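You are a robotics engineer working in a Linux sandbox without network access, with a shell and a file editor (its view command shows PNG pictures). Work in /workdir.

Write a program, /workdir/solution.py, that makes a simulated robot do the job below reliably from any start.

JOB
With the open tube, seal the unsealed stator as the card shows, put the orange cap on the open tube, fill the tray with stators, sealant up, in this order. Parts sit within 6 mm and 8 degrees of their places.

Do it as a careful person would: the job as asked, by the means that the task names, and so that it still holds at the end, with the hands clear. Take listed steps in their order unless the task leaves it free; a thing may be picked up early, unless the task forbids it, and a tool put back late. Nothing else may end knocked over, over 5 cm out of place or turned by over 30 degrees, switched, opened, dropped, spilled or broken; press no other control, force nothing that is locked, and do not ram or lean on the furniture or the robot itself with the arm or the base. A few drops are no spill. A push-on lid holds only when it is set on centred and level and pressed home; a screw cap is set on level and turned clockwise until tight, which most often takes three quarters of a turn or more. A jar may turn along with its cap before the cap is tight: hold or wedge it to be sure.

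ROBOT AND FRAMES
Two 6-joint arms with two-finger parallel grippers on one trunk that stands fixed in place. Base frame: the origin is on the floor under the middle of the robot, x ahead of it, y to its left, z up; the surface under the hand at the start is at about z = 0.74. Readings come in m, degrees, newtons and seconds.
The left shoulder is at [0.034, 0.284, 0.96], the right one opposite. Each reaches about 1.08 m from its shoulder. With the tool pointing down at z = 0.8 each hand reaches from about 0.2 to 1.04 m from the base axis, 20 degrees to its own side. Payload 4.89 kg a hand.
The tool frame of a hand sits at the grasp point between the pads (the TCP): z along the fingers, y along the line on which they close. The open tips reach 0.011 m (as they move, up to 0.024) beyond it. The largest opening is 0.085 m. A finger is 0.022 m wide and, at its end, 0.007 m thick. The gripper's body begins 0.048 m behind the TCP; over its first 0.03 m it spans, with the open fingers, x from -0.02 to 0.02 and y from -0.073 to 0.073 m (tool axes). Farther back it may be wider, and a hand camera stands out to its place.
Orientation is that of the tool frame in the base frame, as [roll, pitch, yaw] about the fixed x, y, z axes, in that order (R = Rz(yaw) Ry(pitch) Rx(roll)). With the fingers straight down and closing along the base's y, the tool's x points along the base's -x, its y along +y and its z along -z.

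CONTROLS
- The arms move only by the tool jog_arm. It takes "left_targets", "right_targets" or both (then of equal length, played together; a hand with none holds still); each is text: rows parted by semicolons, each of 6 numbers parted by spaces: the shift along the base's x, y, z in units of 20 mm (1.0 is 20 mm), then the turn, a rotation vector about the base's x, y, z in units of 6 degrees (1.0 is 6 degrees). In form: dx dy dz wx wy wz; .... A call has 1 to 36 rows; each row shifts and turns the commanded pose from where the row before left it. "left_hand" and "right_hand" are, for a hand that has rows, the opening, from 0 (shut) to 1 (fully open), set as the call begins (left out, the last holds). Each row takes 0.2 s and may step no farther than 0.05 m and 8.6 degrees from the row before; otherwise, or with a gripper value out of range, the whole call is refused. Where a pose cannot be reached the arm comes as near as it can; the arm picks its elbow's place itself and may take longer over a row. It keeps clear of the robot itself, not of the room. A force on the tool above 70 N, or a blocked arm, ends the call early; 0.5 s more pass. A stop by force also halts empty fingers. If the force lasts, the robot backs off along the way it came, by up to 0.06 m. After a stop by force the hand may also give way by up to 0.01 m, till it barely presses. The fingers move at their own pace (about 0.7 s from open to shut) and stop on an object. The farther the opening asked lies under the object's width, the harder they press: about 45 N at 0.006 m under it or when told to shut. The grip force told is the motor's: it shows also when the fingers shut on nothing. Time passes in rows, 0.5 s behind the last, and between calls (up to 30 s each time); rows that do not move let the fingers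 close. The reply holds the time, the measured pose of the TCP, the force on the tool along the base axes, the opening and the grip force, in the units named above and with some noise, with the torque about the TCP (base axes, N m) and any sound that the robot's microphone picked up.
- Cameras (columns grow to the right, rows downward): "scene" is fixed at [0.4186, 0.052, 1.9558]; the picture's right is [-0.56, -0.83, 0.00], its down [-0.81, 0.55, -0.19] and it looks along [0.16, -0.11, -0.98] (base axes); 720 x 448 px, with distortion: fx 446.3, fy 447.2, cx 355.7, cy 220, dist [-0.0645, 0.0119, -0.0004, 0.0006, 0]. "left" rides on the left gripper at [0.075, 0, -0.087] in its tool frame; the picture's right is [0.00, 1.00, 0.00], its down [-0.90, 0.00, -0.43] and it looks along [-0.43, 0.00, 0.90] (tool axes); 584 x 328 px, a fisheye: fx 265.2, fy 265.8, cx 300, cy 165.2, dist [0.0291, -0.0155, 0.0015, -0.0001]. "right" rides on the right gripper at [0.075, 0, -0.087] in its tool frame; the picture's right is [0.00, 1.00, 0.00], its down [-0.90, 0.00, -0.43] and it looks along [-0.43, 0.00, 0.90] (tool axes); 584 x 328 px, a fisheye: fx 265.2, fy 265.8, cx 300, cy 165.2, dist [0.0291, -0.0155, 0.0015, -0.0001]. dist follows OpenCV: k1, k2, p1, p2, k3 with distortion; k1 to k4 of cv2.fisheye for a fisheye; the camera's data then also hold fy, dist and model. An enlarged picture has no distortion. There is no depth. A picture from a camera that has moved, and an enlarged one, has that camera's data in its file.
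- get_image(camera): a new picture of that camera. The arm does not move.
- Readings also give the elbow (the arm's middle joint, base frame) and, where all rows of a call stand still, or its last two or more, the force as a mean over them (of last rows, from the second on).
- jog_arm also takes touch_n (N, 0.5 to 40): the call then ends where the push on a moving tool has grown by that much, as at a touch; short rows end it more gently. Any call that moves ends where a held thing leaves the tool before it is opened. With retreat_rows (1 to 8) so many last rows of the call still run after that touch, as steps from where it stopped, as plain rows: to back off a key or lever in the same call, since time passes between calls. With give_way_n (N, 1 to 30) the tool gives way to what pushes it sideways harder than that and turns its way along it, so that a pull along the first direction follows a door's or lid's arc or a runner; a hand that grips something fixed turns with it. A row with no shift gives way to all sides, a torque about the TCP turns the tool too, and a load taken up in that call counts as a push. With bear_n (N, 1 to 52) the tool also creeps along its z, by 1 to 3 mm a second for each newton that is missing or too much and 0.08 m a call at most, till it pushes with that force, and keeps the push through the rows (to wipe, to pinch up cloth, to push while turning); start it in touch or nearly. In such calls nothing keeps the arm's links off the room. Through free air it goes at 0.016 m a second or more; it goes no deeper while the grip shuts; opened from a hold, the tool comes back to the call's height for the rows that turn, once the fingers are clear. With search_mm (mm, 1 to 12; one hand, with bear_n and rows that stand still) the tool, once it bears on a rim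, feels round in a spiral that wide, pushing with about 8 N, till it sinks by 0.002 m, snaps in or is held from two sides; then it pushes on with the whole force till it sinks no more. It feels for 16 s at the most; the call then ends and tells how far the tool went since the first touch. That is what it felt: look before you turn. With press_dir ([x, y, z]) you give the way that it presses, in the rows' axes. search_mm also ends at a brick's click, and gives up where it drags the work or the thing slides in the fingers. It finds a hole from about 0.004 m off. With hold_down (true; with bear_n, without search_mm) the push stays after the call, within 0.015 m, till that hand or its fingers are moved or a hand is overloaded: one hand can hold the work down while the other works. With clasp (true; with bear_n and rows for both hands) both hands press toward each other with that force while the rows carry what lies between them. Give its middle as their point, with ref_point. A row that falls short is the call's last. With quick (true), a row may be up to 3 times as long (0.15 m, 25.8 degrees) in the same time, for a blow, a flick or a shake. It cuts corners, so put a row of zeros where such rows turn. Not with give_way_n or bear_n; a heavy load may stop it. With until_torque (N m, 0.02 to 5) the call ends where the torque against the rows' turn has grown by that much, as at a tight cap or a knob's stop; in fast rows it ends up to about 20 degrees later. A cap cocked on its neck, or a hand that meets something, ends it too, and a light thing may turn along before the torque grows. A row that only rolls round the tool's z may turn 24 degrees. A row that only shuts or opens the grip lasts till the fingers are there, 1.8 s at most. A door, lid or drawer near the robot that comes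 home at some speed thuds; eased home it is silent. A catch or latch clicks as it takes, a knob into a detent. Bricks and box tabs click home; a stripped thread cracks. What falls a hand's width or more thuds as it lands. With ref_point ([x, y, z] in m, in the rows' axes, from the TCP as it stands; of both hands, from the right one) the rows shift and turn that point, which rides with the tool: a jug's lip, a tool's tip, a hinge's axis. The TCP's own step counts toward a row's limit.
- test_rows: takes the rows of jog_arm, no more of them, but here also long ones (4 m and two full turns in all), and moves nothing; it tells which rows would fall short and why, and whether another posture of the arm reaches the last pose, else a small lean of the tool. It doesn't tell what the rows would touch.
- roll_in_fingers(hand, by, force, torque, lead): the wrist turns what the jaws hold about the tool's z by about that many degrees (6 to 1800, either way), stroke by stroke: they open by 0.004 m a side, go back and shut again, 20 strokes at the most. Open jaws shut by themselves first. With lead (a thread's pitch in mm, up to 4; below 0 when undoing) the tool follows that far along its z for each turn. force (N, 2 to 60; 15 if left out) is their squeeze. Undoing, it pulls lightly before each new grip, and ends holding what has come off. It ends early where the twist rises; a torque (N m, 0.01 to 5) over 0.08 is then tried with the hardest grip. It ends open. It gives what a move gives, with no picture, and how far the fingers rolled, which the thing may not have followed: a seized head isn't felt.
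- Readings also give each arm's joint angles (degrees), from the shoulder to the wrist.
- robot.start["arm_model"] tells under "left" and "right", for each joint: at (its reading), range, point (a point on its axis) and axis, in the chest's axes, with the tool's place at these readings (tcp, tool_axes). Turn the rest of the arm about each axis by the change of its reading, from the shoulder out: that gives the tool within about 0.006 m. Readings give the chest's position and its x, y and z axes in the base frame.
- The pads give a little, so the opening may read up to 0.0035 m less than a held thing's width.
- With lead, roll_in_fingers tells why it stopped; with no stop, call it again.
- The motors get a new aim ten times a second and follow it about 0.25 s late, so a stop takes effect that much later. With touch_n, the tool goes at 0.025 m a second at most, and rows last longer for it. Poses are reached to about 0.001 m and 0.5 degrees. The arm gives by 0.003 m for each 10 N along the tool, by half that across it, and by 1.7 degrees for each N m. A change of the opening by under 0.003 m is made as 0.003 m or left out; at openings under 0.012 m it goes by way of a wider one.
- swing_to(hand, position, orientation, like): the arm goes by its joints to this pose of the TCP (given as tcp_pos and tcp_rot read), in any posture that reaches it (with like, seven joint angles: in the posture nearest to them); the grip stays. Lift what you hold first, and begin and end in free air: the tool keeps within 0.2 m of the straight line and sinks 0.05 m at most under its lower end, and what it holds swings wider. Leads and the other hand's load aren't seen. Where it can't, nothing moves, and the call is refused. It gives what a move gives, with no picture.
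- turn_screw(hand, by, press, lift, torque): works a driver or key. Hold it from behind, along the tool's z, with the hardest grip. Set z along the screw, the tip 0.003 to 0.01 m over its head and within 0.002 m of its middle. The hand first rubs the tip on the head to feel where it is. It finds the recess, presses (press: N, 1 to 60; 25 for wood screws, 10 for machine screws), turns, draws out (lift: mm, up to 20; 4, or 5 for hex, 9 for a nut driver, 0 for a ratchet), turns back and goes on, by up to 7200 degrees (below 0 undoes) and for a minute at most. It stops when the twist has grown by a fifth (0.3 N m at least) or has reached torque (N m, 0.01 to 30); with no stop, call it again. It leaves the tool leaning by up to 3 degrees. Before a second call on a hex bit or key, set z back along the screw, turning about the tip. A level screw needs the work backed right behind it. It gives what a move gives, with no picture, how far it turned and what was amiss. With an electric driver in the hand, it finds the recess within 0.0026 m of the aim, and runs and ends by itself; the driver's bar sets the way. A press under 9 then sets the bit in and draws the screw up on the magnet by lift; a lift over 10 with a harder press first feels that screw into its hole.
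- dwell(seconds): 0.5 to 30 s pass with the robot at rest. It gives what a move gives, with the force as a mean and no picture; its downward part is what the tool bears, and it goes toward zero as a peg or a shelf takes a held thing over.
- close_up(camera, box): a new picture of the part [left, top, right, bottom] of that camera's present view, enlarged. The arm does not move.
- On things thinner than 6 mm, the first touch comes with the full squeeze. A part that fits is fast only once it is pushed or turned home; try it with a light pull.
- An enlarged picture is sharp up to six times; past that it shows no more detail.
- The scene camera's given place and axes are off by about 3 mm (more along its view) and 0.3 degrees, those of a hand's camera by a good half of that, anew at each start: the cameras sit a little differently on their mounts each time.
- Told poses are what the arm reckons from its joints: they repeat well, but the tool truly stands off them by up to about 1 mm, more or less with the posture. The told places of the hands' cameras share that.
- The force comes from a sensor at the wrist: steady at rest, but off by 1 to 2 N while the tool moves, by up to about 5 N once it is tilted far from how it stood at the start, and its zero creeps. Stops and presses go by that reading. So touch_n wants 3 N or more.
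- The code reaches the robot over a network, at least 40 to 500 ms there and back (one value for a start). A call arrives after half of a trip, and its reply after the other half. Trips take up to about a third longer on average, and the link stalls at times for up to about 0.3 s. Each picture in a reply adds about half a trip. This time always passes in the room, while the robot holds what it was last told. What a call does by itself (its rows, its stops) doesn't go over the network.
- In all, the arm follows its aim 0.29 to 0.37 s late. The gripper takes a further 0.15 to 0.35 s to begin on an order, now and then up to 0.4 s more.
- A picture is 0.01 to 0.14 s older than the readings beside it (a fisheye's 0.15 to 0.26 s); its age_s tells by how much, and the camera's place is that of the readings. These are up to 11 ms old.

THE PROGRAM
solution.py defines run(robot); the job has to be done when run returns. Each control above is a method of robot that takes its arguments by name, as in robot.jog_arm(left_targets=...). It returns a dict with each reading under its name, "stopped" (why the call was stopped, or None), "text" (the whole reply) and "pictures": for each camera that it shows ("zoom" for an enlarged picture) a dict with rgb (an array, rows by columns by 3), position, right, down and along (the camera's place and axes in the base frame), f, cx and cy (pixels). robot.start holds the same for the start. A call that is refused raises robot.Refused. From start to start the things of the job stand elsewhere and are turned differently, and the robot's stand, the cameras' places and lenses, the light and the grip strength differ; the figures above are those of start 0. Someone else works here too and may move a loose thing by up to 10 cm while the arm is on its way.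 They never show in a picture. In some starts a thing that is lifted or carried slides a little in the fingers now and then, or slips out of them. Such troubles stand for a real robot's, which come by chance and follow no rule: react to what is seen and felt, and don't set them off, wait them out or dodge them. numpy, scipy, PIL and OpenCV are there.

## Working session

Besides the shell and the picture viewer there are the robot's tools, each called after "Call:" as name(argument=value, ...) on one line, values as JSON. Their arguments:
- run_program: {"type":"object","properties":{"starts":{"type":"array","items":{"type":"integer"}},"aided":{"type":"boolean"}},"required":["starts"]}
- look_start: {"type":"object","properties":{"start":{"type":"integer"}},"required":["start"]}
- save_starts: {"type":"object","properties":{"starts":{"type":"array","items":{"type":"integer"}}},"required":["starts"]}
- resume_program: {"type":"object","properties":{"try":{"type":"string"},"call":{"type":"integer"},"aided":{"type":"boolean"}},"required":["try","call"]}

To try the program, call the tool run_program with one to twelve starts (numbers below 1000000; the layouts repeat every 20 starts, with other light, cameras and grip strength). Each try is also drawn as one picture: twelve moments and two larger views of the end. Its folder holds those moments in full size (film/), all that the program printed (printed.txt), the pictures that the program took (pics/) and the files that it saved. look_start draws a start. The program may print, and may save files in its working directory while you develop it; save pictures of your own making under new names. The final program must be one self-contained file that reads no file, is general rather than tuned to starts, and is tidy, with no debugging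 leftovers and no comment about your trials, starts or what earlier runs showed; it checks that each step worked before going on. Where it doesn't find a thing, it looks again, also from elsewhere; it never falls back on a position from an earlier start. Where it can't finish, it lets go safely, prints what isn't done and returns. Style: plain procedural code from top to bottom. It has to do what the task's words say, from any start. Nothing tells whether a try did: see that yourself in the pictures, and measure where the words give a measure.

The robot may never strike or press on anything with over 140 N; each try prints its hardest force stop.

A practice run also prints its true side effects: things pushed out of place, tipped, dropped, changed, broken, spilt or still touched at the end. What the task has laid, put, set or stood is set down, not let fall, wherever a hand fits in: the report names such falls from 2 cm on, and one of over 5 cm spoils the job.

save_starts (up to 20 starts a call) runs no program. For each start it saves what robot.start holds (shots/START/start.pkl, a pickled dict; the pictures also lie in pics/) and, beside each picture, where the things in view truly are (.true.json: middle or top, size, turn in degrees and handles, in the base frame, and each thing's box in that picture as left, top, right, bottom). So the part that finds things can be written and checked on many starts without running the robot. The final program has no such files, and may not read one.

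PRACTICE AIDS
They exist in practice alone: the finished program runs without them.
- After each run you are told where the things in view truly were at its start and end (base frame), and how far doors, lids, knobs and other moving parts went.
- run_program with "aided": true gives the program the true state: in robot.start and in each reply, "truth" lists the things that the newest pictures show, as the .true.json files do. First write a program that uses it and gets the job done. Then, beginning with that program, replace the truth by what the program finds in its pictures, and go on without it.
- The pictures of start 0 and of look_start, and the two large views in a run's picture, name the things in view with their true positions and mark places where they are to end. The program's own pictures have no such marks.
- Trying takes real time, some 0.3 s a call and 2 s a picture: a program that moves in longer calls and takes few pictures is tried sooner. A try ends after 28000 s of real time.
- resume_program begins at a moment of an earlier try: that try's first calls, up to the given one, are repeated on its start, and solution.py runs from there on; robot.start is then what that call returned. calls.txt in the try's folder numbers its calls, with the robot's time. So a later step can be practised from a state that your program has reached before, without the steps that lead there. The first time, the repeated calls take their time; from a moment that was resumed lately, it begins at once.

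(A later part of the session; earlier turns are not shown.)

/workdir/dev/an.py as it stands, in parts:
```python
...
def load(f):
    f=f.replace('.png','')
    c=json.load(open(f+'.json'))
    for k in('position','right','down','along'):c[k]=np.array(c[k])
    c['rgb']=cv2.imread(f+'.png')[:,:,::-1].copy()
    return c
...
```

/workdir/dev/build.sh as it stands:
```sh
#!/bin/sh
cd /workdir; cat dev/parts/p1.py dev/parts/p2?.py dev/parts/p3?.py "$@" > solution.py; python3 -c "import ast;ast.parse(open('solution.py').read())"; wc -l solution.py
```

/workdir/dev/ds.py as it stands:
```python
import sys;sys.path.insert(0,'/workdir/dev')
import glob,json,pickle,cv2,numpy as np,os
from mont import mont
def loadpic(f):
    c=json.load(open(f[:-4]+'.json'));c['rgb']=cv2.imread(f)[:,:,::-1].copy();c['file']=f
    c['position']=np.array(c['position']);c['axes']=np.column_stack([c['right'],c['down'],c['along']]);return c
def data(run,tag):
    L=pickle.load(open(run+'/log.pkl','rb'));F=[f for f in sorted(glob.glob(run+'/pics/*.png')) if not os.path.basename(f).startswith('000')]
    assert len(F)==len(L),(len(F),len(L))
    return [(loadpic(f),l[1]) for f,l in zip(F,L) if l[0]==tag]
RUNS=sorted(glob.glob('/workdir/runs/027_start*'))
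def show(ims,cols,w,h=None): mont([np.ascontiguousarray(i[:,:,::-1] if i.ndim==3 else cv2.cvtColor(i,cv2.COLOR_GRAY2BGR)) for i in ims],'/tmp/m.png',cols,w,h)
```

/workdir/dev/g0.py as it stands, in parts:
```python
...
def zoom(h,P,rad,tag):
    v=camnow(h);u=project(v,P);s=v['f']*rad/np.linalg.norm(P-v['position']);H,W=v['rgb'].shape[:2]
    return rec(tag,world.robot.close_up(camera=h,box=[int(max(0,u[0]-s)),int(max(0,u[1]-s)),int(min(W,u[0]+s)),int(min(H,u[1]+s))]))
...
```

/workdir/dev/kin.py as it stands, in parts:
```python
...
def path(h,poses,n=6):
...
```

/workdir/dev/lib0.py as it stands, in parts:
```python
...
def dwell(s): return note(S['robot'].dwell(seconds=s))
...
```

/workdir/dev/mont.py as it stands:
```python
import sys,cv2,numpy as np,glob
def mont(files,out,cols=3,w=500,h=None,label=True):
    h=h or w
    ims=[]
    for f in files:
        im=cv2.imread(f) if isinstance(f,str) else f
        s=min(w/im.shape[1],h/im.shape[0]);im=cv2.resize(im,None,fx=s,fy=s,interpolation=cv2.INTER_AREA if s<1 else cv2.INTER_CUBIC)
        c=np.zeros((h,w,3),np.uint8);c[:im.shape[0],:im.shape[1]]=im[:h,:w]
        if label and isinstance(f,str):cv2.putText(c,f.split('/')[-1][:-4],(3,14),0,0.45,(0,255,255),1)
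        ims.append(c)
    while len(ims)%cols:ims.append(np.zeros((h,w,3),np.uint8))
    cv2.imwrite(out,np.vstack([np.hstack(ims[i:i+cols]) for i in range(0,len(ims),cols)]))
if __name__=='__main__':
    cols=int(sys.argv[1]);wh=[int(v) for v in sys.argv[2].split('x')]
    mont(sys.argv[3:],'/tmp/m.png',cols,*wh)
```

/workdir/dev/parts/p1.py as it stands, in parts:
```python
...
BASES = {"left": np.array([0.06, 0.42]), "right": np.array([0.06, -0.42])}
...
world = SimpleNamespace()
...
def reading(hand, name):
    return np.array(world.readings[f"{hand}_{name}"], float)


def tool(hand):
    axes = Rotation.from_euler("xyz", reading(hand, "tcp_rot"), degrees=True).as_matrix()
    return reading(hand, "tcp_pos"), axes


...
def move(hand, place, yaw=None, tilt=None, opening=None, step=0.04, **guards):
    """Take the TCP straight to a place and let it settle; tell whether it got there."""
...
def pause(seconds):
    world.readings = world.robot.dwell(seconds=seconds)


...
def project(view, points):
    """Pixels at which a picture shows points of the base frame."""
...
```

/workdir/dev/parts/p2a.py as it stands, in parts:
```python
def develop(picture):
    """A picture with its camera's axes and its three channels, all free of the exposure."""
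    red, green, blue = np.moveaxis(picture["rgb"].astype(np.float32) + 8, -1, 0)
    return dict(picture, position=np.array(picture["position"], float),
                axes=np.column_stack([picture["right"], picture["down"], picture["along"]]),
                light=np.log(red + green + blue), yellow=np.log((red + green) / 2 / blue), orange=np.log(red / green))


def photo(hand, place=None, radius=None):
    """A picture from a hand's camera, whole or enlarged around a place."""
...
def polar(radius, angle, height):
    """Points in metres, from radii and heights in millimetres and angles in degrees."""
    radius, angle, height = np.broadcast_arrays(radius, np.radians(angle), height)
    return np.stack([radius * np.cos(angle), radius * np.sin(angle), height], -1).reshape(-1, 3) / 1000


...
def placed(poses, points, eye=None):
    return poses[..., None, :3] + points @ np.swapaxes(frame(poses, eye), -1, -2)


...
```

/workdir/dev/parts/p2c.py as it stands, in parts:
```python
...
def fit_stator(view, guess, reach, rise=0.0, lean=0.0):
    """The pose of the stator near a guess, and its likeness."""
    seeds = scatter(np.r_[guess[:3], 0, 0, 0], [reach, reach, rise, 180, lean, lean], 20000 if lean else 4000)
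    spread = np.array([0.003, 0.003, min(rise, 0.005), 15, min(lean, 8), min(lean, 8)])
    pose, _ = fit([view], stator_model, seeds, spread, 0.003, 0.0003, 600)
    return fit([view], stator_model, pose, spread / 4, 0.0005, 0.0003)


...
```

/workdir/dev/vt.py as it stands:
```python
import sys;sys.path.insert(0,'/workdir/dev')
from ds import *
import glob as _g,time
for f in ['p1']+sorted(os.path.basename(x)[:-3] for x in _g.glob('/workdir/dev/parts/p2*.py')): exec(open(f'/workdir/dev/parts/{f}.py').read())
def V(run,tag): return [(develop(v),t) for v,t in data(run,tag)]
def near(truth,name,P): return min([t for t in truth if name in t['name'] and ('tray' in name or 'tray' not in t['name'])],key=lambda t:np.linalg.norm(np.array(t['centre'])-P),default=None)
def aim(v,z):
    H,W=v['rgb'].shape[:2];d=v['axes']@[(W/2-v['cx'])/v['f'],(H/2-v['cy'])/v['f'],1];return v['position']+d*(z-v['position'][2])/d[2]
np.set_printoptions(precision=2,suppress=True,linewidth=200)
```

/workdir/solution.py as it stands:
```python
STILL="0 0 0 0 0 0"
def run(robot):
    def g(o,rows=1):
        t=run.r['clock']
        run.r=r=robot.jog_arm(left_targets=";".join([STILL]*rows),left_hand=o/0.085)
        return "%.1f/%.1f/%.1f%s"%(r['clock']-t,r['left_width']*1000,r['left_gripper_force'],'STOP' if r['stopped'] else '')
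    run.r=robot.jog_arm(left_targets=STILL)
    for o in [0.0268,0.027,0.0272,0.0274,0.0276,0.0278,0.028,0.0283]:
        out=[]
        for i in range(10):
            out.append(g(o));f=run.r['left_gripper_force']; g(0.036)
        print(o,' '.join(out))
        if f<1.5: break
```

```bash
cd /workdir; for k in 1 2 3; do echo == $k; awk '/< seal_joints/{f=1} f' runs/030_start$k/log.txt | grep -vE "move|grip" | head -14 | cut -c1-150; done
cat > dev/pic.py <<'E'
"""pic.py run call... -> picture files taken by these calls"""
import sys,glob,os
def pics(run):
    calls=[l.split() for l in open(run+'/calls.txt')]
    n=[int(c[0]) for c in calls if c[-1] in('close_up','get_image')]
    F=[f for f in sorted(glob.glob(run+'/pics/*.png'),key=lambda f:int(os.path.basename(f).split('_')[0])) if not os.path.basename(f).startswith('000')]
    return dict(zip(n[len(n)-len(F):],F))
if __name__=='__main__':
    P=pics('/workdir/runs/'+sys.argv[1])
    for c in sys.argv[2:]:
        if '-' in c:
            a,b=map(int,c.split('-')); print(*[f for n,f in P.items() if a<=n<=b])
        else: print(P[max(n for n in P if n<=int(c))])
E
```

```text
== 1
 370.1 #219  < seal_joints None
 376.4 #221  > find_stator ([ 0.5057 -0.2278  0.74   15.1833  0.      0.    ],<lambda>)
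 381.4 #223   > inspect (right,[ 0.5033 -0.228   0.74  ])
 381.4 #223    < plan_grasp (30,0,0)
 384.4 #225    fit stator_model ([ 0.5054 -0.2272  0.74   14.5805  0.      0.    ],0.4795)
 384.4 #225    fit stator_model ([ 0.5054 -0.2258  0.7378 15.5461  2.9146  1.7347],0.5099)
 384.4 #225    fit stator_model ([ 0.5049 -0.2258  0.7383 15.9339  3.2454  2.5388],0.5113)
 384.4 #225   < inspect ([ 0.5049 -0.2258  0.7383 15.9339  3.2454  2.5388],view)
 384.4 #225  < find_stator [ 0.5049 -0.2258  0.7383 15.9339  3.2454  2.5388]
 384.4 #225 < seal_stator None
 384.4 #225 > cap_tube ()
 388.9 #226  > stand_tube ()
 390.5 #227   > find_tube ()
 395.1 #229    fit tube_model ([ 0.4804 -0.1531  0.7593  0.048   0.9912 -0.1234],0.5648)
== 2
 359.7 #225  < seal_joints None
 365.8 #227  > find_stator ([ 0.4489 -0.102   0.74   64.888   0.      0.    ],<lambda>)
 370.8 #229   > inspect (right,[ 0.4475 -0.1036  0.74  ])
 370.8 #229    < plan_grasp (45,0,0)
 374.0 #231    fit stator_model ([ 0.4497 -0.1017  0.74   64.1938  0.      0.    ],0.394)
 374.0 #231    fit stator_model ([  0.4486  -0.1191   0.774   64.1906 -12.5194 -31.05  ],0.434)
 374.0 #231    fit stator_model ([ 0.4502 -0.1024  0.7396 63.8356 -2.0377 -1.15  ],0.401)
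 374.0 #231    < plan_grasp (158,-33.48,0)
 380.0 #233    fit stator_model ([ 0.453  -0.1032  0.74   67.9095  0.      0.    ],0.3304)
 380.0 #233    fit stator_model ([  0.4411  -0.1091   0.7769  67.0899 -25.0829   7.9199],0.3884)
 380.0 #233    fit stator_model ([ 0.4507 -0.1014  0.7458 67.979   3.9213  2.8469],0.3515)
 380.0 #233    < plan_grasp (72.48,-26.3,0)
 385.0 #235    fit stator_model ([ 0.4535 -0.1029  0.74   69.0019  0.      0.    ],0.3401)
 385.0 #235    fit stator_model ([ 0.4461 -0.102   0.7565 66.8613 -1.3031 21.0142],0.4113)
== 3
 429.9 #254  < seal_joints None
 436.2 #256  > find_stator ([  0.4868  -0.1554   0.74   -93.7806   0.       0.    ],<lambda>)
 441.2 #258   > inspect (right,[ 0.4858 -0.1566  0.74  ])
 441.2 #258    < plan_grasp (30,0,0)
 444.2 #260    fit stator_model ([  0.4876  -0.1556   0.74   -95.4387   0.       0.    ],0.4445)
 444.2 #260    fit stator_model ([   0.4947   -0.1501    0.7625 -100.434    31.1402  -36.043 ],0.3842)
 444.2 #260    fit stator_model ([  0.4878  -0.157    0.7406 -95.8085  -3.4959  -0.9738],0.4576)
 444.2 #260    < plan_grasp (30,0,0)
 447.0 #262    fit stator_model ([  0.4875  -0.1557   0.74   -94.7079   0.       0.    ],0.4634)
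 447.0 #262    fit stator_model ([  0.4934  -0.1498   0.7592 -99.9286  29.4875 -28.2516],0.3961)
 447.0 #262    fit stator_model ([  0.4874  -0.156    0.7404 -94.7371  -0.7348   0.1016],0.4635)
 447.0 #262    < plan_grasp (30,0,0)
 449.8 #264    fit stator_model ([  0.4872  -0.1558   0.74   -94.5977   0.       0.    ],0.457)
 449.8 #264    fit stator_model ([  0.4878  -0.157    0.7405 -95.8097  -3.4975  -1.3449],0.4614)
```

```bash
cd /workdir; python3 dev/mont.py 3 500x500 $(python3 dev/pic.py 030_start1 225) $(python3 dev/pic.py 030_start2 231) $(python3 dev/pic.py 030_start3 260) $(python3 dev/pic.py 030_start2 235) $(python3 dev/pic.py 030_start1 11)  $(python3 dev/pic.py 030_start3 11)
```

```text
(no output)
```

View /tmp/m.png

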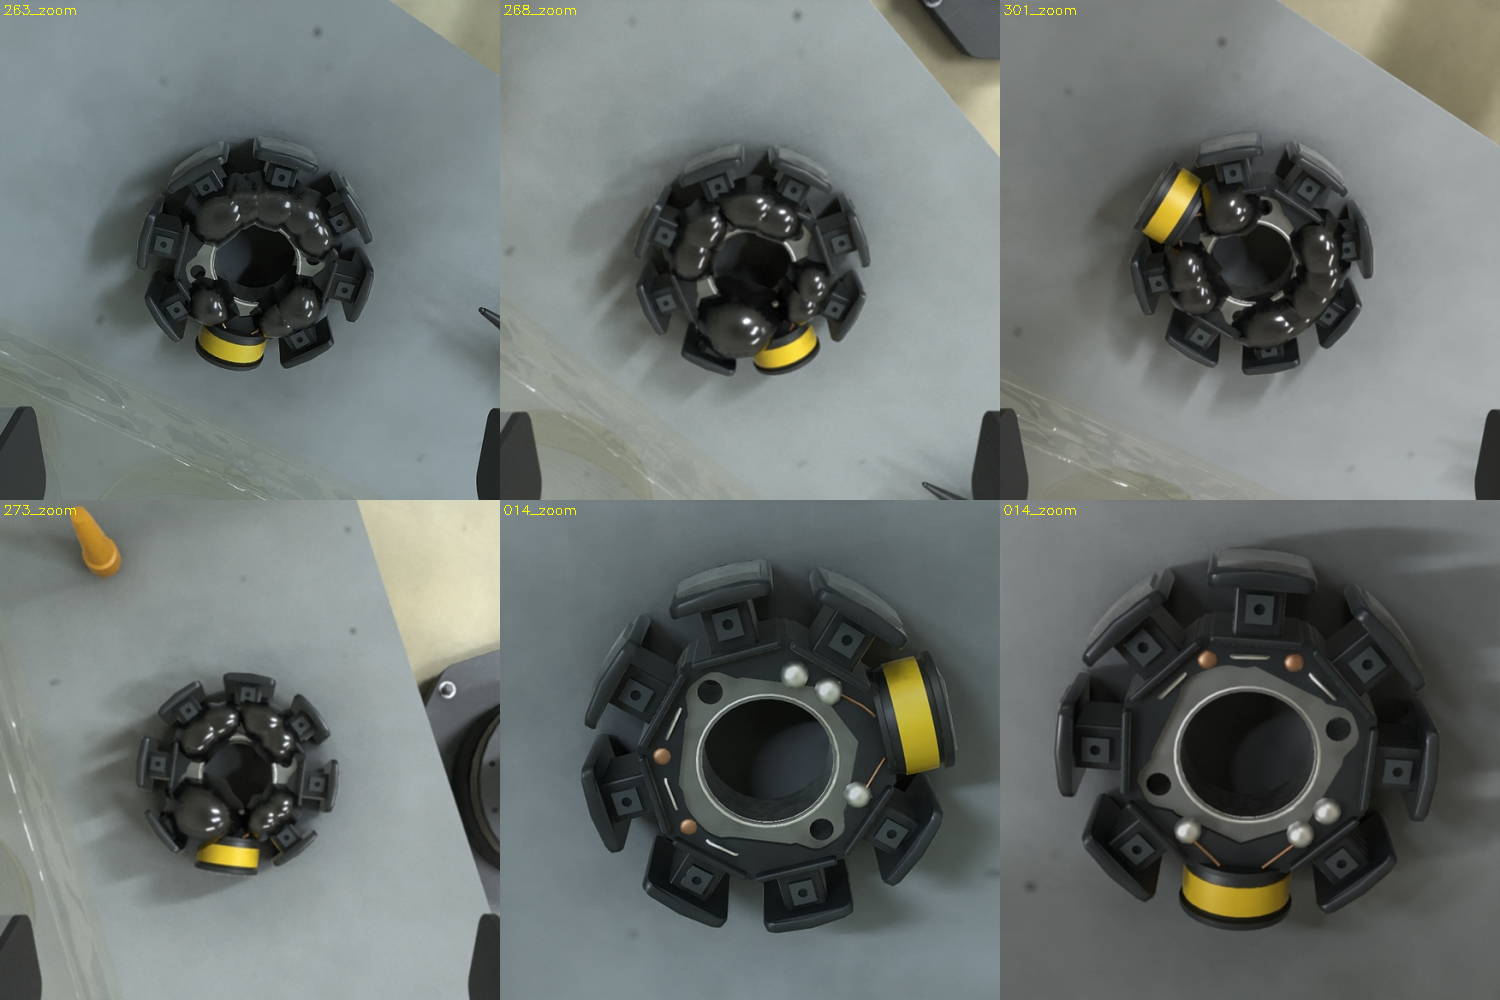

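```bash
cd /workdir; grep -nE "> dab|< dab|stator_model" runs/030_start2/log.txt | sed -n 14,48p | cut -c1-30,100-190 | grep -E "dab" | head -0; grep -E "> inspect|< inspect" runs/030_start2/log.txt | sed -n 5,8p | cut -c1-120; N=$(awk '/> dab/{f=1} f&&/stator_model/{sub("#","",$2); print $2; f=0}' runs/030_start2/log.txt | tr '\n' ' '); echo $N; M=$(awk '/> fill_tray/{f=1} f&&/< inspect/{sub("#","",$2); print $2; exit}' runs/030_start2/log.txt);  python3 - <<E
import sys;sys.path.insert(0,'/workdir/dev')
from pic import pics; from mont import mont; import cv2
P=pics('/workdir/runs/030_start2')
N=[int(x) for x in "$N".split()][3:]
def crop(f,a): 
    im=cv2.imread(f);h=im.shape[0];m=int(h*a);return im[m:h-m,m:h-m]
mont([P[n] for n in N]+[crop(P[231],.22),crop(P[233],.22),crop(P[$M],.22)],'/tmp/m.png',4,380)
E
```

```text
 385.0 #235   > inspect (right,[ 0.4474 -0.1036  0.74  ])
 393.9 #241   < inspect (None,view)
 393.9 #241   > inspect (right,[ 0.45   -0.3066  0.74  ])
 397.5 #243   < inspect ([  0.4495  -0.3085   0.74   -85.459    0.       0.    ],view)
59 84 103 128 150 174 198 217
```

View /tmp/m.png

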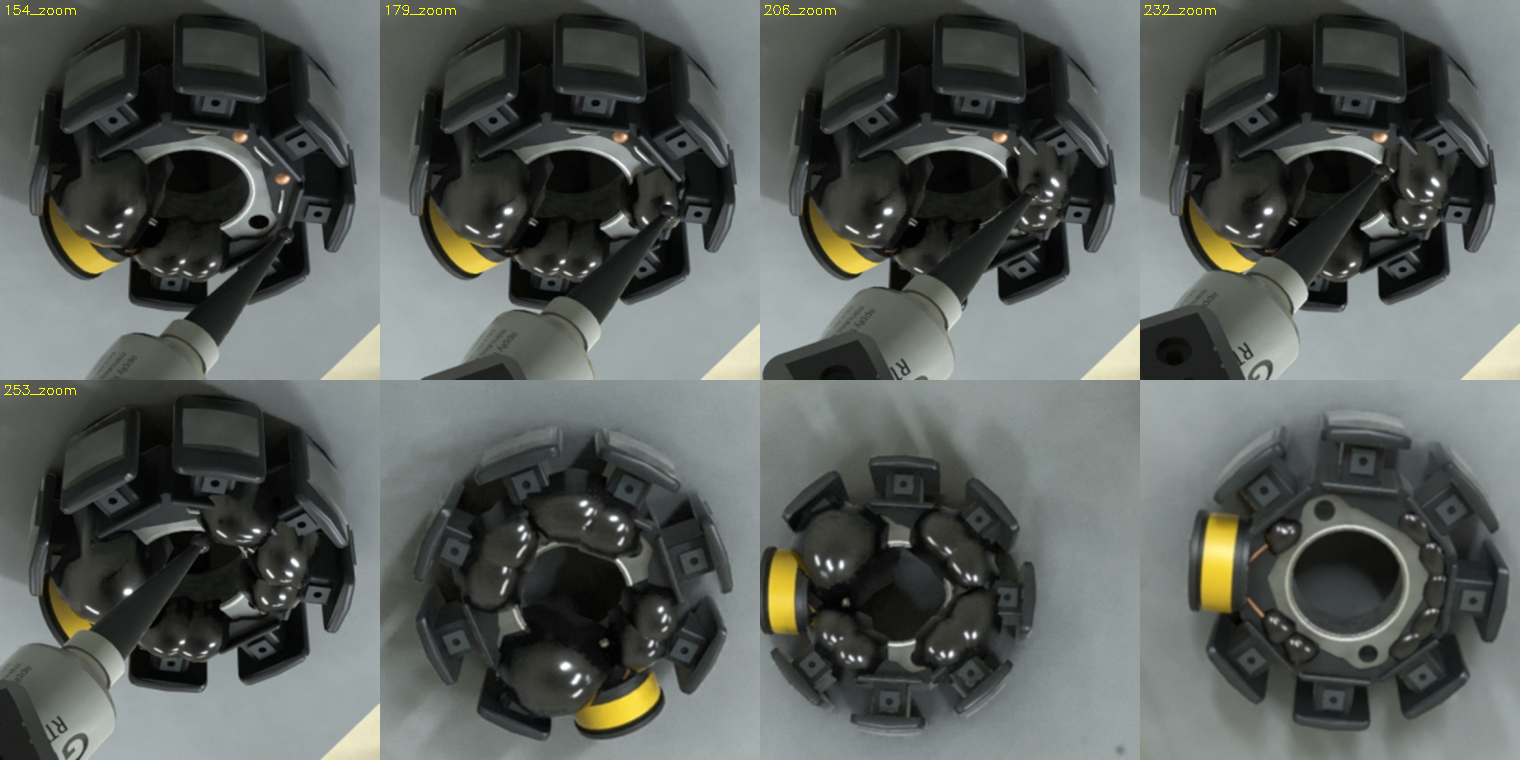

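```bash
cd /workdir; sed -n '/#146 /,/#157 /p;/#170 /,/#181 /p' runs/030_start2/log.txt | grep -E "move|fit|bead" | cut -c1-150; python3 - <<'E'
exec(open('/workdir/dev/vt.py').read())
from pic import pics
ims=[]
def cr(run,n,pose,rad=.022,a=183):
    v=develop(loadpic(pics('/workdir/runs/'+run)[n]));pose=np.array(pose)
    p,s=fit_stator(v,pose,.005) if False else (pose,0)
    im=cv2.convertScaleAbs(v['rgb'],alpha=1.8)
    for j in JOINTS: cv2.circle(im,tuple(np.int32(project(v,placed(p,polar(*j)))[0])),2,(255,0,0),-1)
    c=project(v,placed(p,polar(22,a,24)))[0].astype(int);h=130
    ims.append(im[max(0,c[1]-h):c[1]+h,max(0,c[0]-h):c[0]+h])
P=[.4489,-.102,.74,64.9,0,0]
for n in (150,174,198,217): cr('030_start2',n,P)
import re
N=[];f=0
for l in open('/workdir/runs/030_start3/log.txt'):
    if '> dab' in l:f=1
    elif f and 'stator_model' in l: N.append(int(l.split()[1][1:]));f=0
P=[.4868,-.1554,.74,-93.8,0,0]
for n,a in zip([N[i] for i in (0,1,2,4,5,6,7,8)],(-34,-34,-34,140,140,160,183,183)): cr('030_start3',n,P,a=a)
show(ims,4,380)
E
```

```text
 237.1 #146    move l [0.4981 0.0297 0.8624] [30. 23.] err [-0.   0.9  0.3] F[-0.1  0.   0. ] w0.0284 g5.5
 237.1 #148     fit nozzle_model ([0.4669 0.0138 0.7817 0.4974 0.2638 0.8265],0.5476)
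 237.1 #148     < bead_volume 27.84
 239.7 #149    move l [ 0.4637 -0.1014  0.8557] [30. 23.] err [-0.4  0.  -0.1] F[-0.6  0.6  0.1] w0.0284 g6.0
 239.7 #150    fit stator_model ([ 0.4511 -0.1027  0.74   64.6585  0.      0.    ],0.4323)
 242.0 #151    move l [ 0.4637 -0.1014  0.8437] [30. 23.] err [ 0.1 -0.5 -0.5] F[-0.5  0.5  1.1] w0.0284 g5.8
 246.9 #153    move l [ 0.4637 -0.1014  0.8617] [30. 24.] err [0.2 0.2 0.2] F[-0.4 -0.9 -0.3] w0.0284 g5.8
 248.9 #154    move l [0.4973 0.0297 0.8611] [30. 24.] err [-0.3  0.3  0.4] F[-0.3  0.2  0.2] w0.0284 g5.8
 248.9 #155    fit nozzle_model ([0.4679 0.0142 0.7803 0.4048 0.218  0.888 ],0.6587)
 248.9 #155    < bead_volume 5.278
 253.2 #156    move l [0.4552 0.1006 0.7964] [ 98. -39.] err [ 0.1 -0.8  0.5] F[-2.9 -0.5  0. ] w0.0284 g5.6
 256.0 #157    move l [0.4552 0.1006 0.7664] [ 98. -39.] err [-0.2 -0.6  0.4] F[-2.8  0.8  0.5] w0.0284 g5.8
 273.1 #170    move l [0.4983 0.0291 0.8628] [30. 24.] err [ 0.8 -0.1 -0.5] F[-0.2 -0.2 -0.3] w0.0284 g7.7
 273.1 #172     fit nozzle_model ([0.4675 0.0122 0.7803 0.4999 0.2595 0.8263],0.5895)
 273.1 #172     < bead_volume 29.66
 275.7 #173    move l [ 0.4721 -0.1061  0.8564] [30. 24.] err [-1.2 -0.5 -0.2] F[0.  0.2 0.3] w0.0284 g7.7
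 275.7 #174    fit stator_model ([ 0.4515 -0.1026  0.74   64.7779  0.      0.    ],0.324)
 278.0 #175    move l [ 0.4721 -0.1061  0.8444] [30. 24.] err [0.6 0.5 0.1] F[-0.2 -1.3  0.1] w0.0284 g7.5
 283.0 #177    move l [ 0.4721 -0.1061  0.8624] [30. 24.] err [-0.2  0.1  0. ] F[-0.7 -0.5  0. ] w0.0284 g7.3
 285.0 #178    move l [0.4978 0.0295 0.8622] [30. 24.] err [ 0.1  0.  -0.2] F[-0.4 -1.1 -0.2] w0.0284 g7.4
 285.0 #179    fit nozzle_model ([0.4684 0.0138 0.7797 0.4383 0.2345 0.8677],0.6606)
 285.0 #179    < bead_volume 2.483
 289.2 #180    move l [0.4555 0.1017 0.7966] [ 98. -38.] err [ 0.5  0.6 -0.7] F[-3.2 -0.4  0. ] w0.0284 g7.8
 291.9 #181    move l [0.4555 0.1017 0.7666] [ 98. -39.] err [-0.2  0.2  0.4] F[-3.  -0.1  1.4] w0.0284 g7.9
```

View /tmp/m.png

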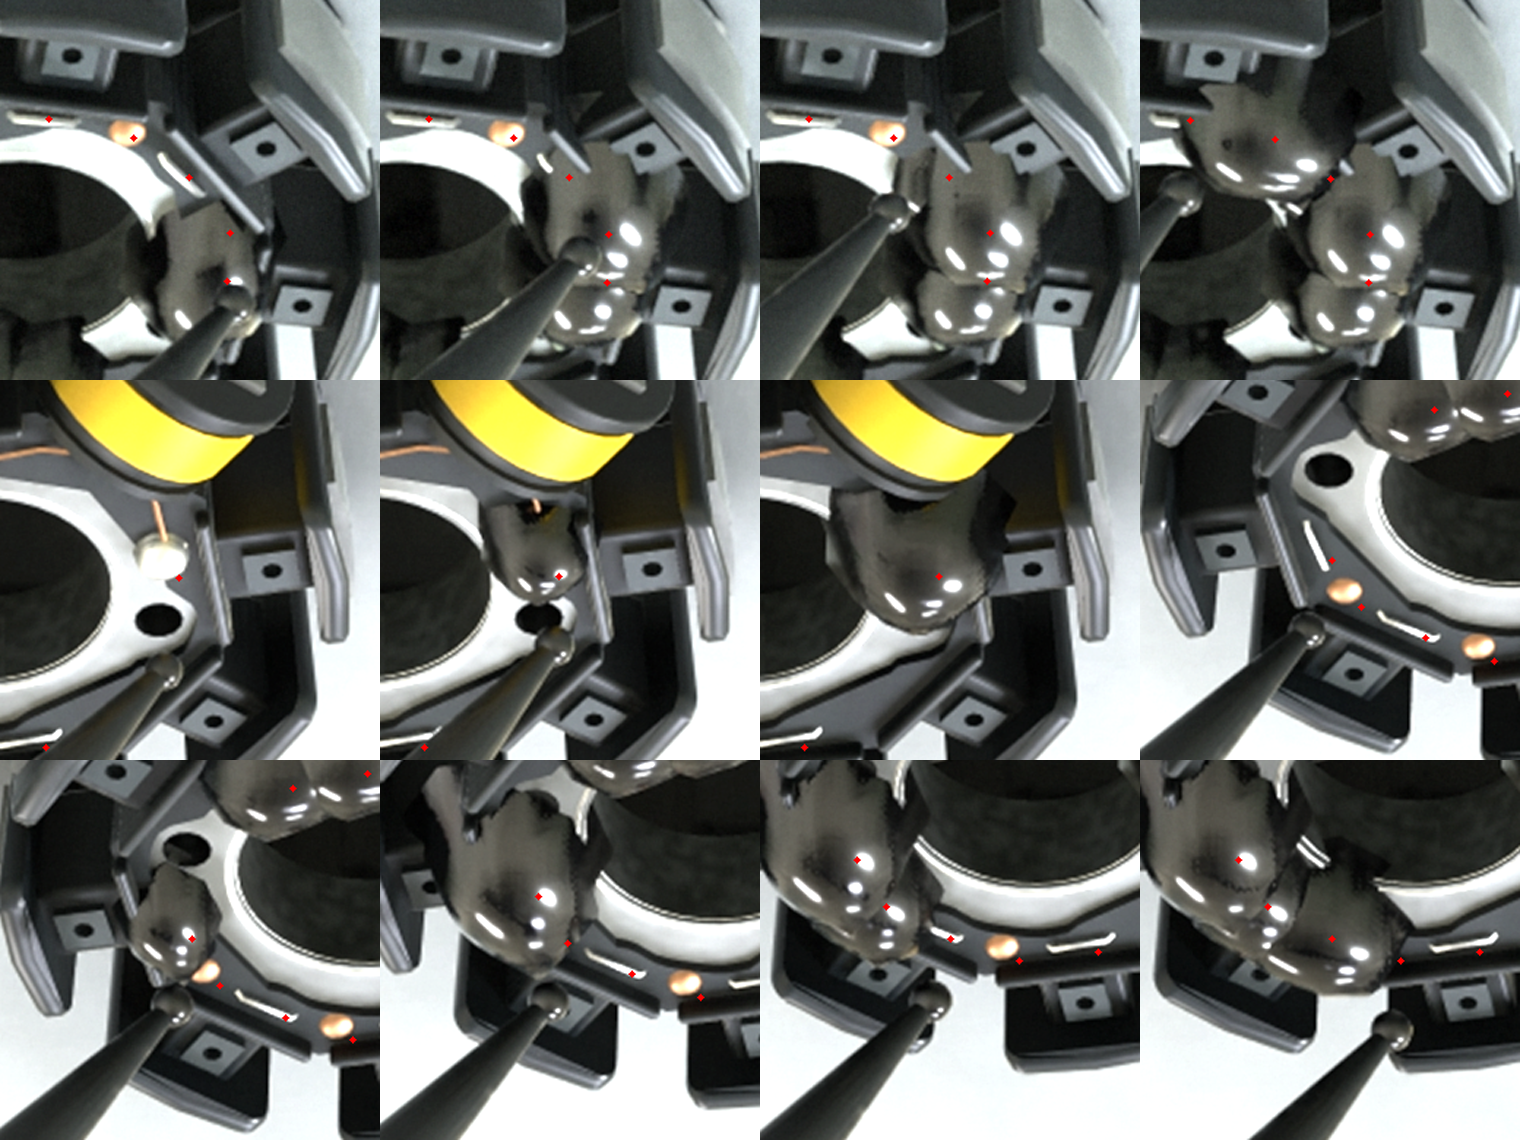

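```bash
cd /workdir; cat runs/018_start1/printed.txt | head -20; grep -rl "foul" runs/*/*.txt dev/*.py 2>/dev/null | head; python3 dev/mont.py 7 215x215 runs/018_start1/pics/0{36,42,43,44,45,46,47,48,49,50,51,52,58}_zoom.png; tail -18 runs/018_start1/calls.txt | tr '\n' ';'; cp /tmp/m.png /tmp/m1.png; tail -25 runs/013_start1/solution.py; cat runs/013_start1/printed.txt | head -30
```

```text
formed 29.7 6.0 (4.25, 40.1, 3.08)
 t 36.9 [0.5535, -0.2198, 0.845] F [0.6, -2.1, 1.4] w 0.0297 g 6.3
 t 45.3 [0.541, -0.19, 0.8479] F [0.1, -1.8, 1.0] w 0.0292 g 12.0
 t 51.1 [0.541, -0.19, 0.8478] F [0.1, -1.9, 1.1] w 0.0297 g 5.5
after 53.6 4.7 (2.66, 9.9, 2.08)
31 44.1 s dwell;32 45.3 s jog_arm;33 45.5 s close_up;34 46.0 s close_up;35 46.4 s close_up;36 46.7 s close_up;37 47.1 s close_up;38 47.5 s close_up;39 47.9 s close_up;40 48.2 s close_up;41 48.6 s close_up;42 49.0 s close_up;43 49.3 s close_up;44 51.1 s jog_arm;45 52.1 s jog_arm;46 53.6 s jog_arm;47 53.8 s close_up;48 54.2 s close_up;    d=wd[ys<u[1]+2].max()*s
    return round(float(d),2),round(float(d**3*np.pi/6),1),round(float((u[1]-ys[0])*s),2)
def run(robot):
    begin(robot)
    tip=np.array([0.5044,-0.1536,0.7725])
    c=np.array([0.50285,-0.2289,0.7406]);yaw=np.degrees(np.arctan2(0.0312,-0.0241))-112.5
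    sp=[c+np.array([r*np.cos(np.radians(a+yaw)),r*np.sin(np.radians(a+yaw)),z])/1000 for r,a,z in SPOTS]
    cur=tip.copy()
    def to(p,n=2):
        nonlocal cur
        shift('left',p-cur,n);cur=p.copy()
    def lk(tag):
        r=zoom('left',cur,0.018);print(tag,S['r']['clock'],S['r']['left_gripper_force'],beadsize(r['pictures']['zoom'],cur))
    def pulse(sq,hold):
        t=S['r']['clock']
        shift('left',[0,0,.002],1,grip=sq/1000);rep('left',sq);t1=S['r']['clock']
        shift('left',[0,0,-.002],1,grip=hold/1000);print('dt',t1-t,S['r']['clock']-t1)
    to(cur+[0,0,.005]);home=cur.copy()
    for i,h,sq,hold in[(0,.003,22.3,26.5),(2,.003,23.4,26.9),(4,.0015,23.8,27.1),(7,.0015,24.0,27.1)]:
        pulse(sq,hold);lk(i)
        to(sp[i]+[0,0,.012],3);to(sp[i]+[0,0,h],2);to(sp[i]+[0,0,.012],1);to(home,3);lk('after')
    zoom('right',c+[0,0,.022],0.035)
    to(home+[0,.12,.03],4)
    lookat('right',c+[0,0,.022],0.2,90,-25);zoom('right',c+[0,0,.022],0.035)
    lookat('right',c+[0,0,.022],0.25,90,38);zoom('right',c+[0,0,.022],0.035)
22.3 t 28.4 [0.5371, -0.1341, 0.8613] F [0.7, -1.8, 1.0] w 0.0292 g 16.6
dt 1.5999999999999979 1.7000000000000028
0 30.1 6.0 (4.6, 51.0, 2.7)
after 36.0 6.2 (3.36, 19.9, 1.59)
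23.4 t 38.1 [0.5375, -0.1343, 0.8613] F [0.5, -2.1, 1.0] w 0.0292 g 12.1
dt 2.1000000000000014 1.6000000000000014
2 39.7 5.8 (4.4, 44.5, 2.58)
after 45.3 5.5 (3.24, 17.9, 1.78)
23.8 t 47.4 [0.5372, -0.1344, 0.8617] F [0.7, -2.1, 0.8] w 0.0292 g 11.7
dt 2.1000000000000014 1.6000000000000014
4 49.0 5.3 (3.91, 31.4, 2.61)
after 54.6 5.4 (3.92, 31.5, 2.56)
24.0 t 56.6 [0.5371, -0.1345, 0.8618] F [0.4, -2.4, 0.7] w 0.0292 g 11.5
dt 2.0 1.6999999999999957
7 58.3 5.4 (4.25, 40.3, 3.16)
after 63.8 5.1 (4.24, 39.9, 2.96)
```

View /tmp/m1.png

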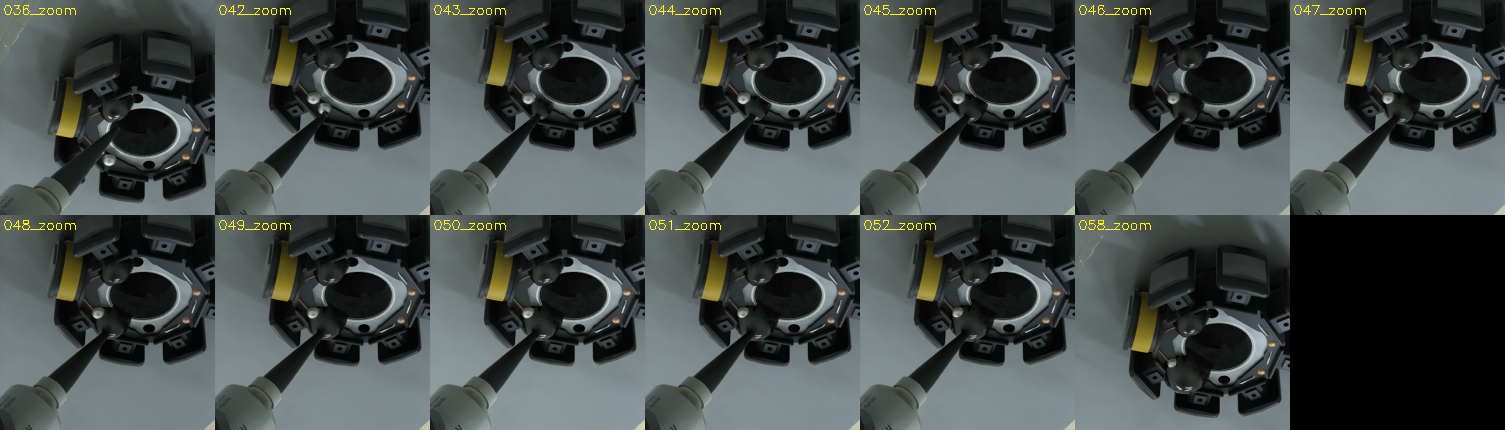

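```bash
cd /workdir; tail -1 runs/030_start2/log.txt; grep -A4 "> seal_joints" runs/030_start2/log.txt | cut -c1-140; grep -m1 "> dab" runs/030_start2/log.txt
cat > dev/resume.py <<'E'

# ---- dev resume helper
import pickle as _pk
def restore(robot, k, **state):
    st = _pk.load(open(f'/workdir/shots/{k}/start.pkl', 'rb'))
    world.robot, world.readings, world.lens = robot, st, {}
    for hand in BASES:
        view, (tcp, axes) = develop(st["pictures"][hand]), tool(hand)
        world.lens[hand] = dict(view, position=(view["position"] - tcp) @ axes, axes=axes.T @ view["axes"])
    world.mount_error = {h: np.zeros(3) for h in BASES}
    world.readings = robot.dwell(seconds=0.5)
    for n, v in state.items(): setattr(world, n, v)
E
cat > /tmp/x.py <<'E'
def run(robot):
    restore(robot,2)
    j=placed(np.array([.4515,-.1026,.74,64.8,0,0]),polar(22,183.3,24))[0]
    for dz in (4,3,2,1.5,1,0.5,0,0,0,-0.5,-1):
        move('left',np.array([0.4721,-0.1061,0.8444+dz/1000]),step=0.004)
        print(dz,world.readings['clock'],tool('left')[0],reading('left','wrist_force'))
        photo('right',j,0.018);photo('left',j,0.012)
    move('left',np.array([0.4721,-0.1061,0.87]));photo('right',j,0.018);photo('left',j,0.018)
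E
dev/build.sh dev/resume.py /tmp/x.py
```

```text
1011.6 #590 mount {'left': array([-0.001 , -0.0019, -0.0012]), 'right': array([ 0.0009, -0.0006, -0.0011])}
  43.6 #20  > seal_joints ([ 0.4489 -0.102   0.74   64.888   0.      0.    ],((20.6,-33.9,24.5),(20.6,38.8,24.5),(20.6,60.8,24.5),(22,140.5,
  49.0 #21   move r [ 0.5152 -0.217   0.9379] [120.  20.] err [-0.3  0.9  0. ] F[ 1.   0.3 -0.2] w0.0853 g0.1
  52.2 #22   move l [ 0.4826 -0.0825  0.859 ] [30. 22.] err [0.3 0.5 0.1] F[-0.1 -0.4  0.4] w0.0853 g0.1
  52.2 #23   fit stator_model ([ 0.4487 -0.1019  0.74   65.1129  0.      0.    ],0.6319)
  52.2 #24   fit stator_model ([ 0.4506 -0.1029  0.74   64.9932  0.      0.    ],0.6535)
  96.1 #54   > dab ([ 0.4487 -0.1019  0.74   65.1129  0.      0.    ],[ 0.4506 -0.1029  0.74   64.9932  0.      0.    ],[ 0.4663 -0.0912  0.7645])
1037 solution.py
```

Call:
resume_program(try="030_start2", call=174)

```text
start 2: the program ran to its end; ended at 298 s after 37 calls; force stops 0; side effects: batch tube is still touched; picture: runs/035_start2/film.png
truly, at the start (base frame, m): open tube middle [0.455, 0.099, 0.75], turned -82.0 degrees; unsealed stator middle [0.449, -0.102, 0.753], turned 65.0 degrees; taped stator middle [0.491, 0.265, 0.753], turned 5.0 degrees; taped stator middle [0.603, 0.311, 0.753], turned -101.0 degrees; taped stator middle [0.744, 0.267, 0.753], turned -111.0 degrees; taped stator middle [0.456, 0.432, 0.753], turned 130.0 degrees; taped stator middle [0.672, 0.47, 0.753], turned -30.0 degrees; taped stator middle [0.93, 0.38, 0.753], turned 22.0 degrees; taped stator middle [0.449, -0.309, 0.753], turned -85.0 degrees; taped stator middle [0.607, -0.37, 0.753], turned 26.0 degrees; taped stator middle [0.816, -0.365, 0.753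], turned -165.0 degrees; taped stator middle [0.486, -0.439, 0.753], turned 22.0 degrees; taped stator middle [0.624, -0.548, 0.753], turned -73.0 degrees; orange cap middle [0.476, -0.208, 0.76], turned -86.0 degrees; batch stator tray middle [0.71, -0.03, 0.758], turned 0.0 degrees
truly, at the end (base frame, m): open tube middle [0.484, -0.099, 0.859], turned 30.0 degrees; unsealed stator middle [0.449, -0.102, 0.753], turned 65.0 degrees; taped stator middle [0.491, 0.265, 0.753], turned 5.0 degrees; taped stator middle [0.603, 0.311, 0.753], turned -101.0 degrees; taped stator middle [0.744, 0.267, 0.753], turned -111.0 degrees; taped stator middle [0.456, 0.432, 0.753], turned 130.0 degrees; taped stator middle [0.672, 0.47, 0.753], turned -30.0 degrees; taped stator middle [0.93, 0.38, 0.753], turned 22.0 degrees; taped stator middle [0.449, -0.309, 0.753], turned -85.0 degrees; taped stator middle [0.607, -0.37, 0.753], turned 26.0 degrees; taped stator middle [0.816, -0.365, 0.753], turned -165.0 degrees; taped stator middle [0.486, -0.439, 0.753], turned 22.0 degrees; taped stator middle [0.624, -0.548, 0.753], turned -73.0 degrees; orange cap middle [0.476, -0.208, 0.76], turned -86.0 degrees; batch stator tray middle [0.71, -0.03, 0.758], turned 0.0 degrees
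4 278.5 [ 0.4724 -0.1059  0.8491] [-0.4  0.1  0.3]
3 280.2 [ 0.4726 -0.1057  0.8471] [-0.1 -0.6  0.5]
2 282.0 [ 0.4714 -0.1063  0.846 ] [ 0.1 -0.1  0. ]
1.5 283.7 [ 0.4727 -0.106   0.8457] [-0.2  0.2  0.5]
1 285.4 [ 0.4716 -0.1063  0.8456] [-0.5  0.  -0.3]
0.5 287.2 [ 0.4726 -0.106   0.8457] [-0.4 -0.7 -0.2]
0 289.1 [ 0.4717 -0.1061  0.8436] [ 0.  -0.4  0.5]
0 290.8 [ 0.4726 -0.1058  0.8445] [-0.1 -0.5 -0.3]
0 292.5 [ 0.472  -0.1061  0.8444] [ 0.1 -0.2  0.1]
-0.5 294.3 [ 0.472  -0.106   0.8443] [-0.2 -0.1 -0.4]
-1 296.0 [ 0.4717 -0.1061  0.8433] [-0.6  0.  -0.3]
```

```bash
cd /workdir; python3 - <<'E'
import sys;sys.path.insert(0,'/workdir/dev')
from mont import mont;import cv2,glob
F=sorted(glob.glob('/workdir/runs/035_start2/pics/*zoom.png'))[-24:]
g=lambda f:cv2.convertScaleAbs(cv2.imread(f),alpha=1.8)
R,L=F[0::2],F[1::2]
mont([g(f) for f in R[:6]+L[:6]+R[6:]+L[6:]],'/tmp/m.png',6,255)
E
```

```text
(no output)
```

View /tmp/m.png

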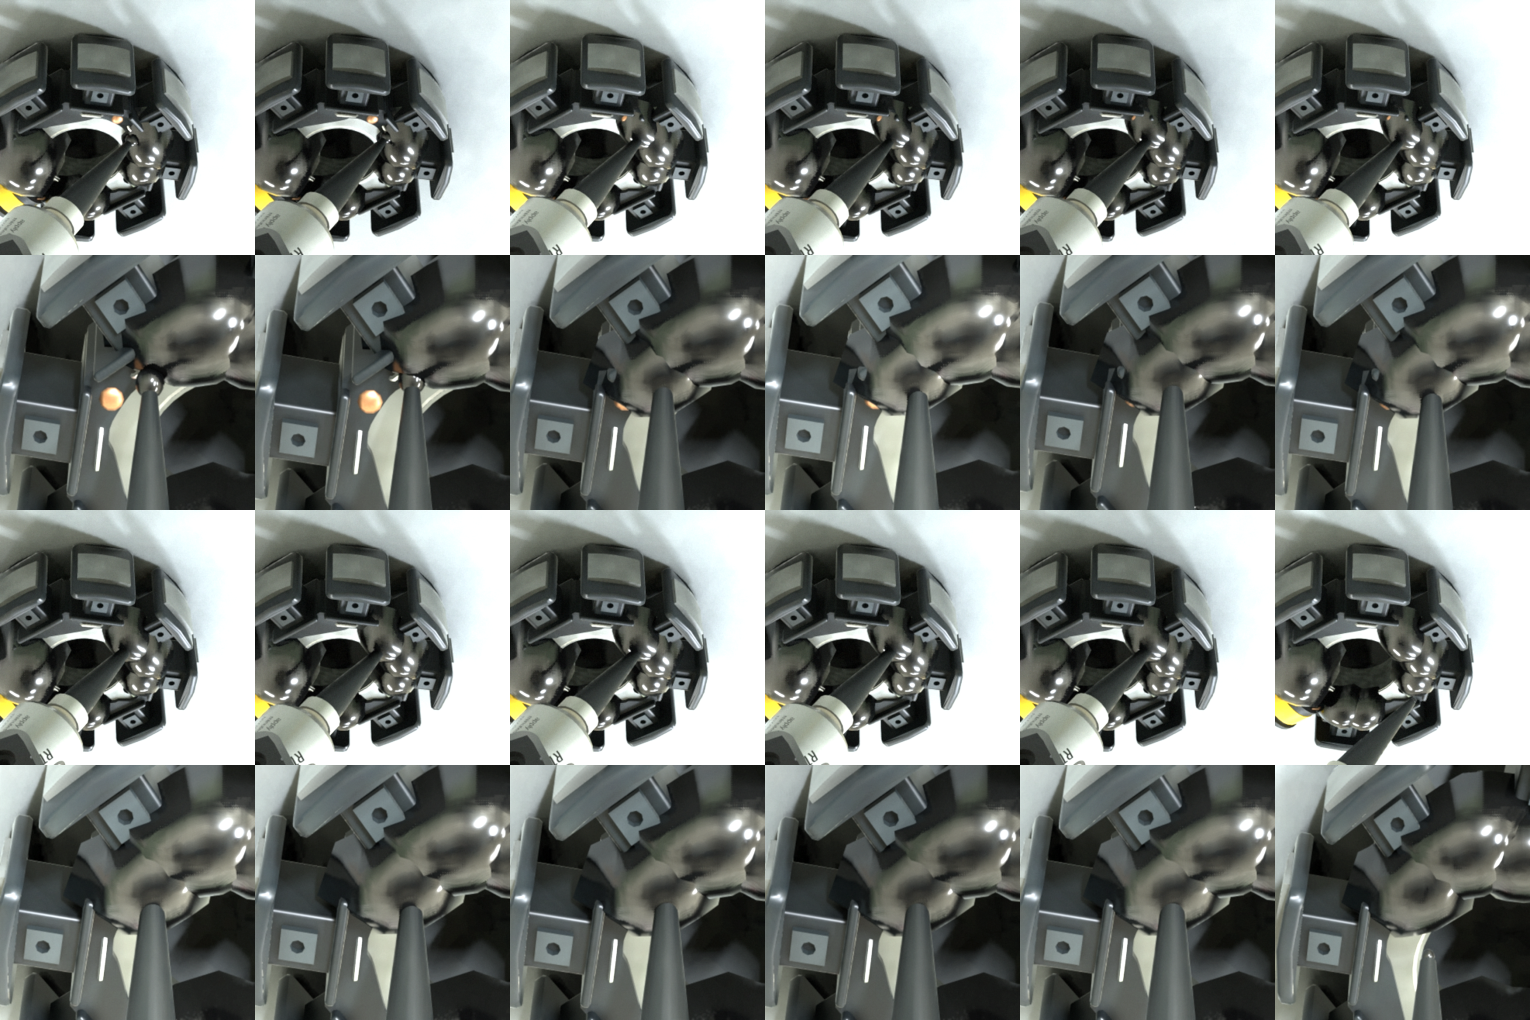

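```bash
cd /workdir; cat > /tmp/x.py <<'E'
def run(robot):
    restore(robot,2)
    j=placed(np.array([.4515,-.1026,.74,64.8,0,0]),polar(22,183.3,24))[0]
    for i in range(4):
        photo('right',j,0.018);photo('left',j,0.012)
        pause(1); print(world.readings['clock'],tool('left')[0],reading('left','wrist_force'))
    move('left',np.array([0.4721,-0.1061,0.87]));photo('right',j,0.018);photo('left',j,0.018)
    move('left',np.array([0.4721,-0.08,0.87]));photo('right',j,0.018);photo('left',j,0.018)
E
dev/build.sh dev/resume.py /tmp/x.py
```

```text
1037 solution.py
```

Call:
resume_program(try="030_start2", call=175)

```text
start 2: the program ran to its end; ended at 291 s after 19 calls; force stops 0; side effects: batch tube is still touched; picture: runs/036_start2/film.png
truly, at the start (base frame, m): open tube middle [0.455, 0.099, 0.75], turned -82.0 degrees; unsealed stator middle [0.449, -0.102, 0.753], turned 65.0 degrees; taped stator middle [0.491, 0.265, 0.753], turned 5.0 degrees; taped stator middle [0.603, 0.311, 0.753], turned -101.0 degrees; taped stator middle [0.744, 0.267, 0.753], turned -111.0 degrees; taped stator middle [0.456, 0.432, 0.753], turned 130.0 degrees; taped stator middle [0.672, 0.47, 0.753], turned -30.0 degrees; taped stator middle [0.93, 0.38, 0.753], turned 22.0 degrees; taped stator middle [0.449, -0.309, 0.753], turned -85.0 degrees; taped stator middle [0.607, -0.37, 0.753], turned 26.0 degrees; taped stator middle [0.816, -0.365, 0.753], turned -165.0 degrees; taped stator middle [0.486, -0.439, 0.753], turned 22.0 degrees; taped stator middle [0.624, -0.548, 0.753], turned -73.0 degrees; orange cap middle [0.476, -0.208, 0.76], turned -86.0 degrees; batch stator tray middle [0.71, -0.03, 0.758], turned 0.0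 degrees
truly, at the end (base frame, m): open tube middle [0.484, -0.073, 0.859], turned 30.0 degrees; unsealed stator middle [0.449, -0.102, 0.753], turned 65.0 degrees; taped stator middle [0.491, 0.265, 0.753], turned 5.0 degrees; taped stator middle [0.603, 0.311, 0.753], turned -101.0 degrees; taped stator middle [0.744, 0.267, 0.753], turned -111.0 degrees; taped stator middle [0.456, 0.432, 0.753], turned 130.0 degrees; taped stator middle [0.672, 0.47, 0.753], turned -30.0 degrees; taped stator middle [0.93, 0.38, 0.753], turned 22.0 degrees; taped stator middle [0.449, -0.309, 0.753], turned -85.0 degrees; taped stator middle [0.607, -0.37, 0.753], turned 26.0 degrees; taped stator middle [0.816, -0.365, 0.753], turned -165.0 degrees; taped stator middle [0.486, -0.439, 0.753], turned 22.0 degrees; taped stator middle [0.624, -0.548, 0.753], turned -73.0 degrees; orange cap middle [0.476, -0.208, 0.76], turned -86.0 degrees; batch stator tray middle [0.71, -0.03, 0.758], turned 0.0 degrees
281.1 [ 0.4729 -0.1056  0.8446] [-0.1 -1.1  0.6]
283.1 [ 0.4729 -0.1057  0.8446] [-0.3 -1.1  0.2]
285.1 [ 0.4729 -0.1057  0.8446] [-0.3 -1.5  0.6]
287.1 [ 0.4729 -0.1056  0.8446] [-0.3 -1.2  0.4]
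```

```bash
cd /workdir; python3 - <<'E'
import sys;sys.path.insert(0,'/workdir/dev')
from mont import mont;import cv2,glob
F=sorted(glob.glob('/workdir/runs/036_start2/pics/*zoom.png'))[-12:]
def g(f,a=0):
    im=cv2.convertScaleAbs(cv2.imread(f),alpha=1.8);m=int(a*len(im));return im[m:len(im)-m,m:len(im)-m]
R,L=F[0::2],F[1::2]
mont([g(R[i],.3) for i in(0,1,3,5)]+[g(L[i]) for i in (0,1,3,5)],'/tmp/m.png',4,380)
E
```

```text
(no output)
```

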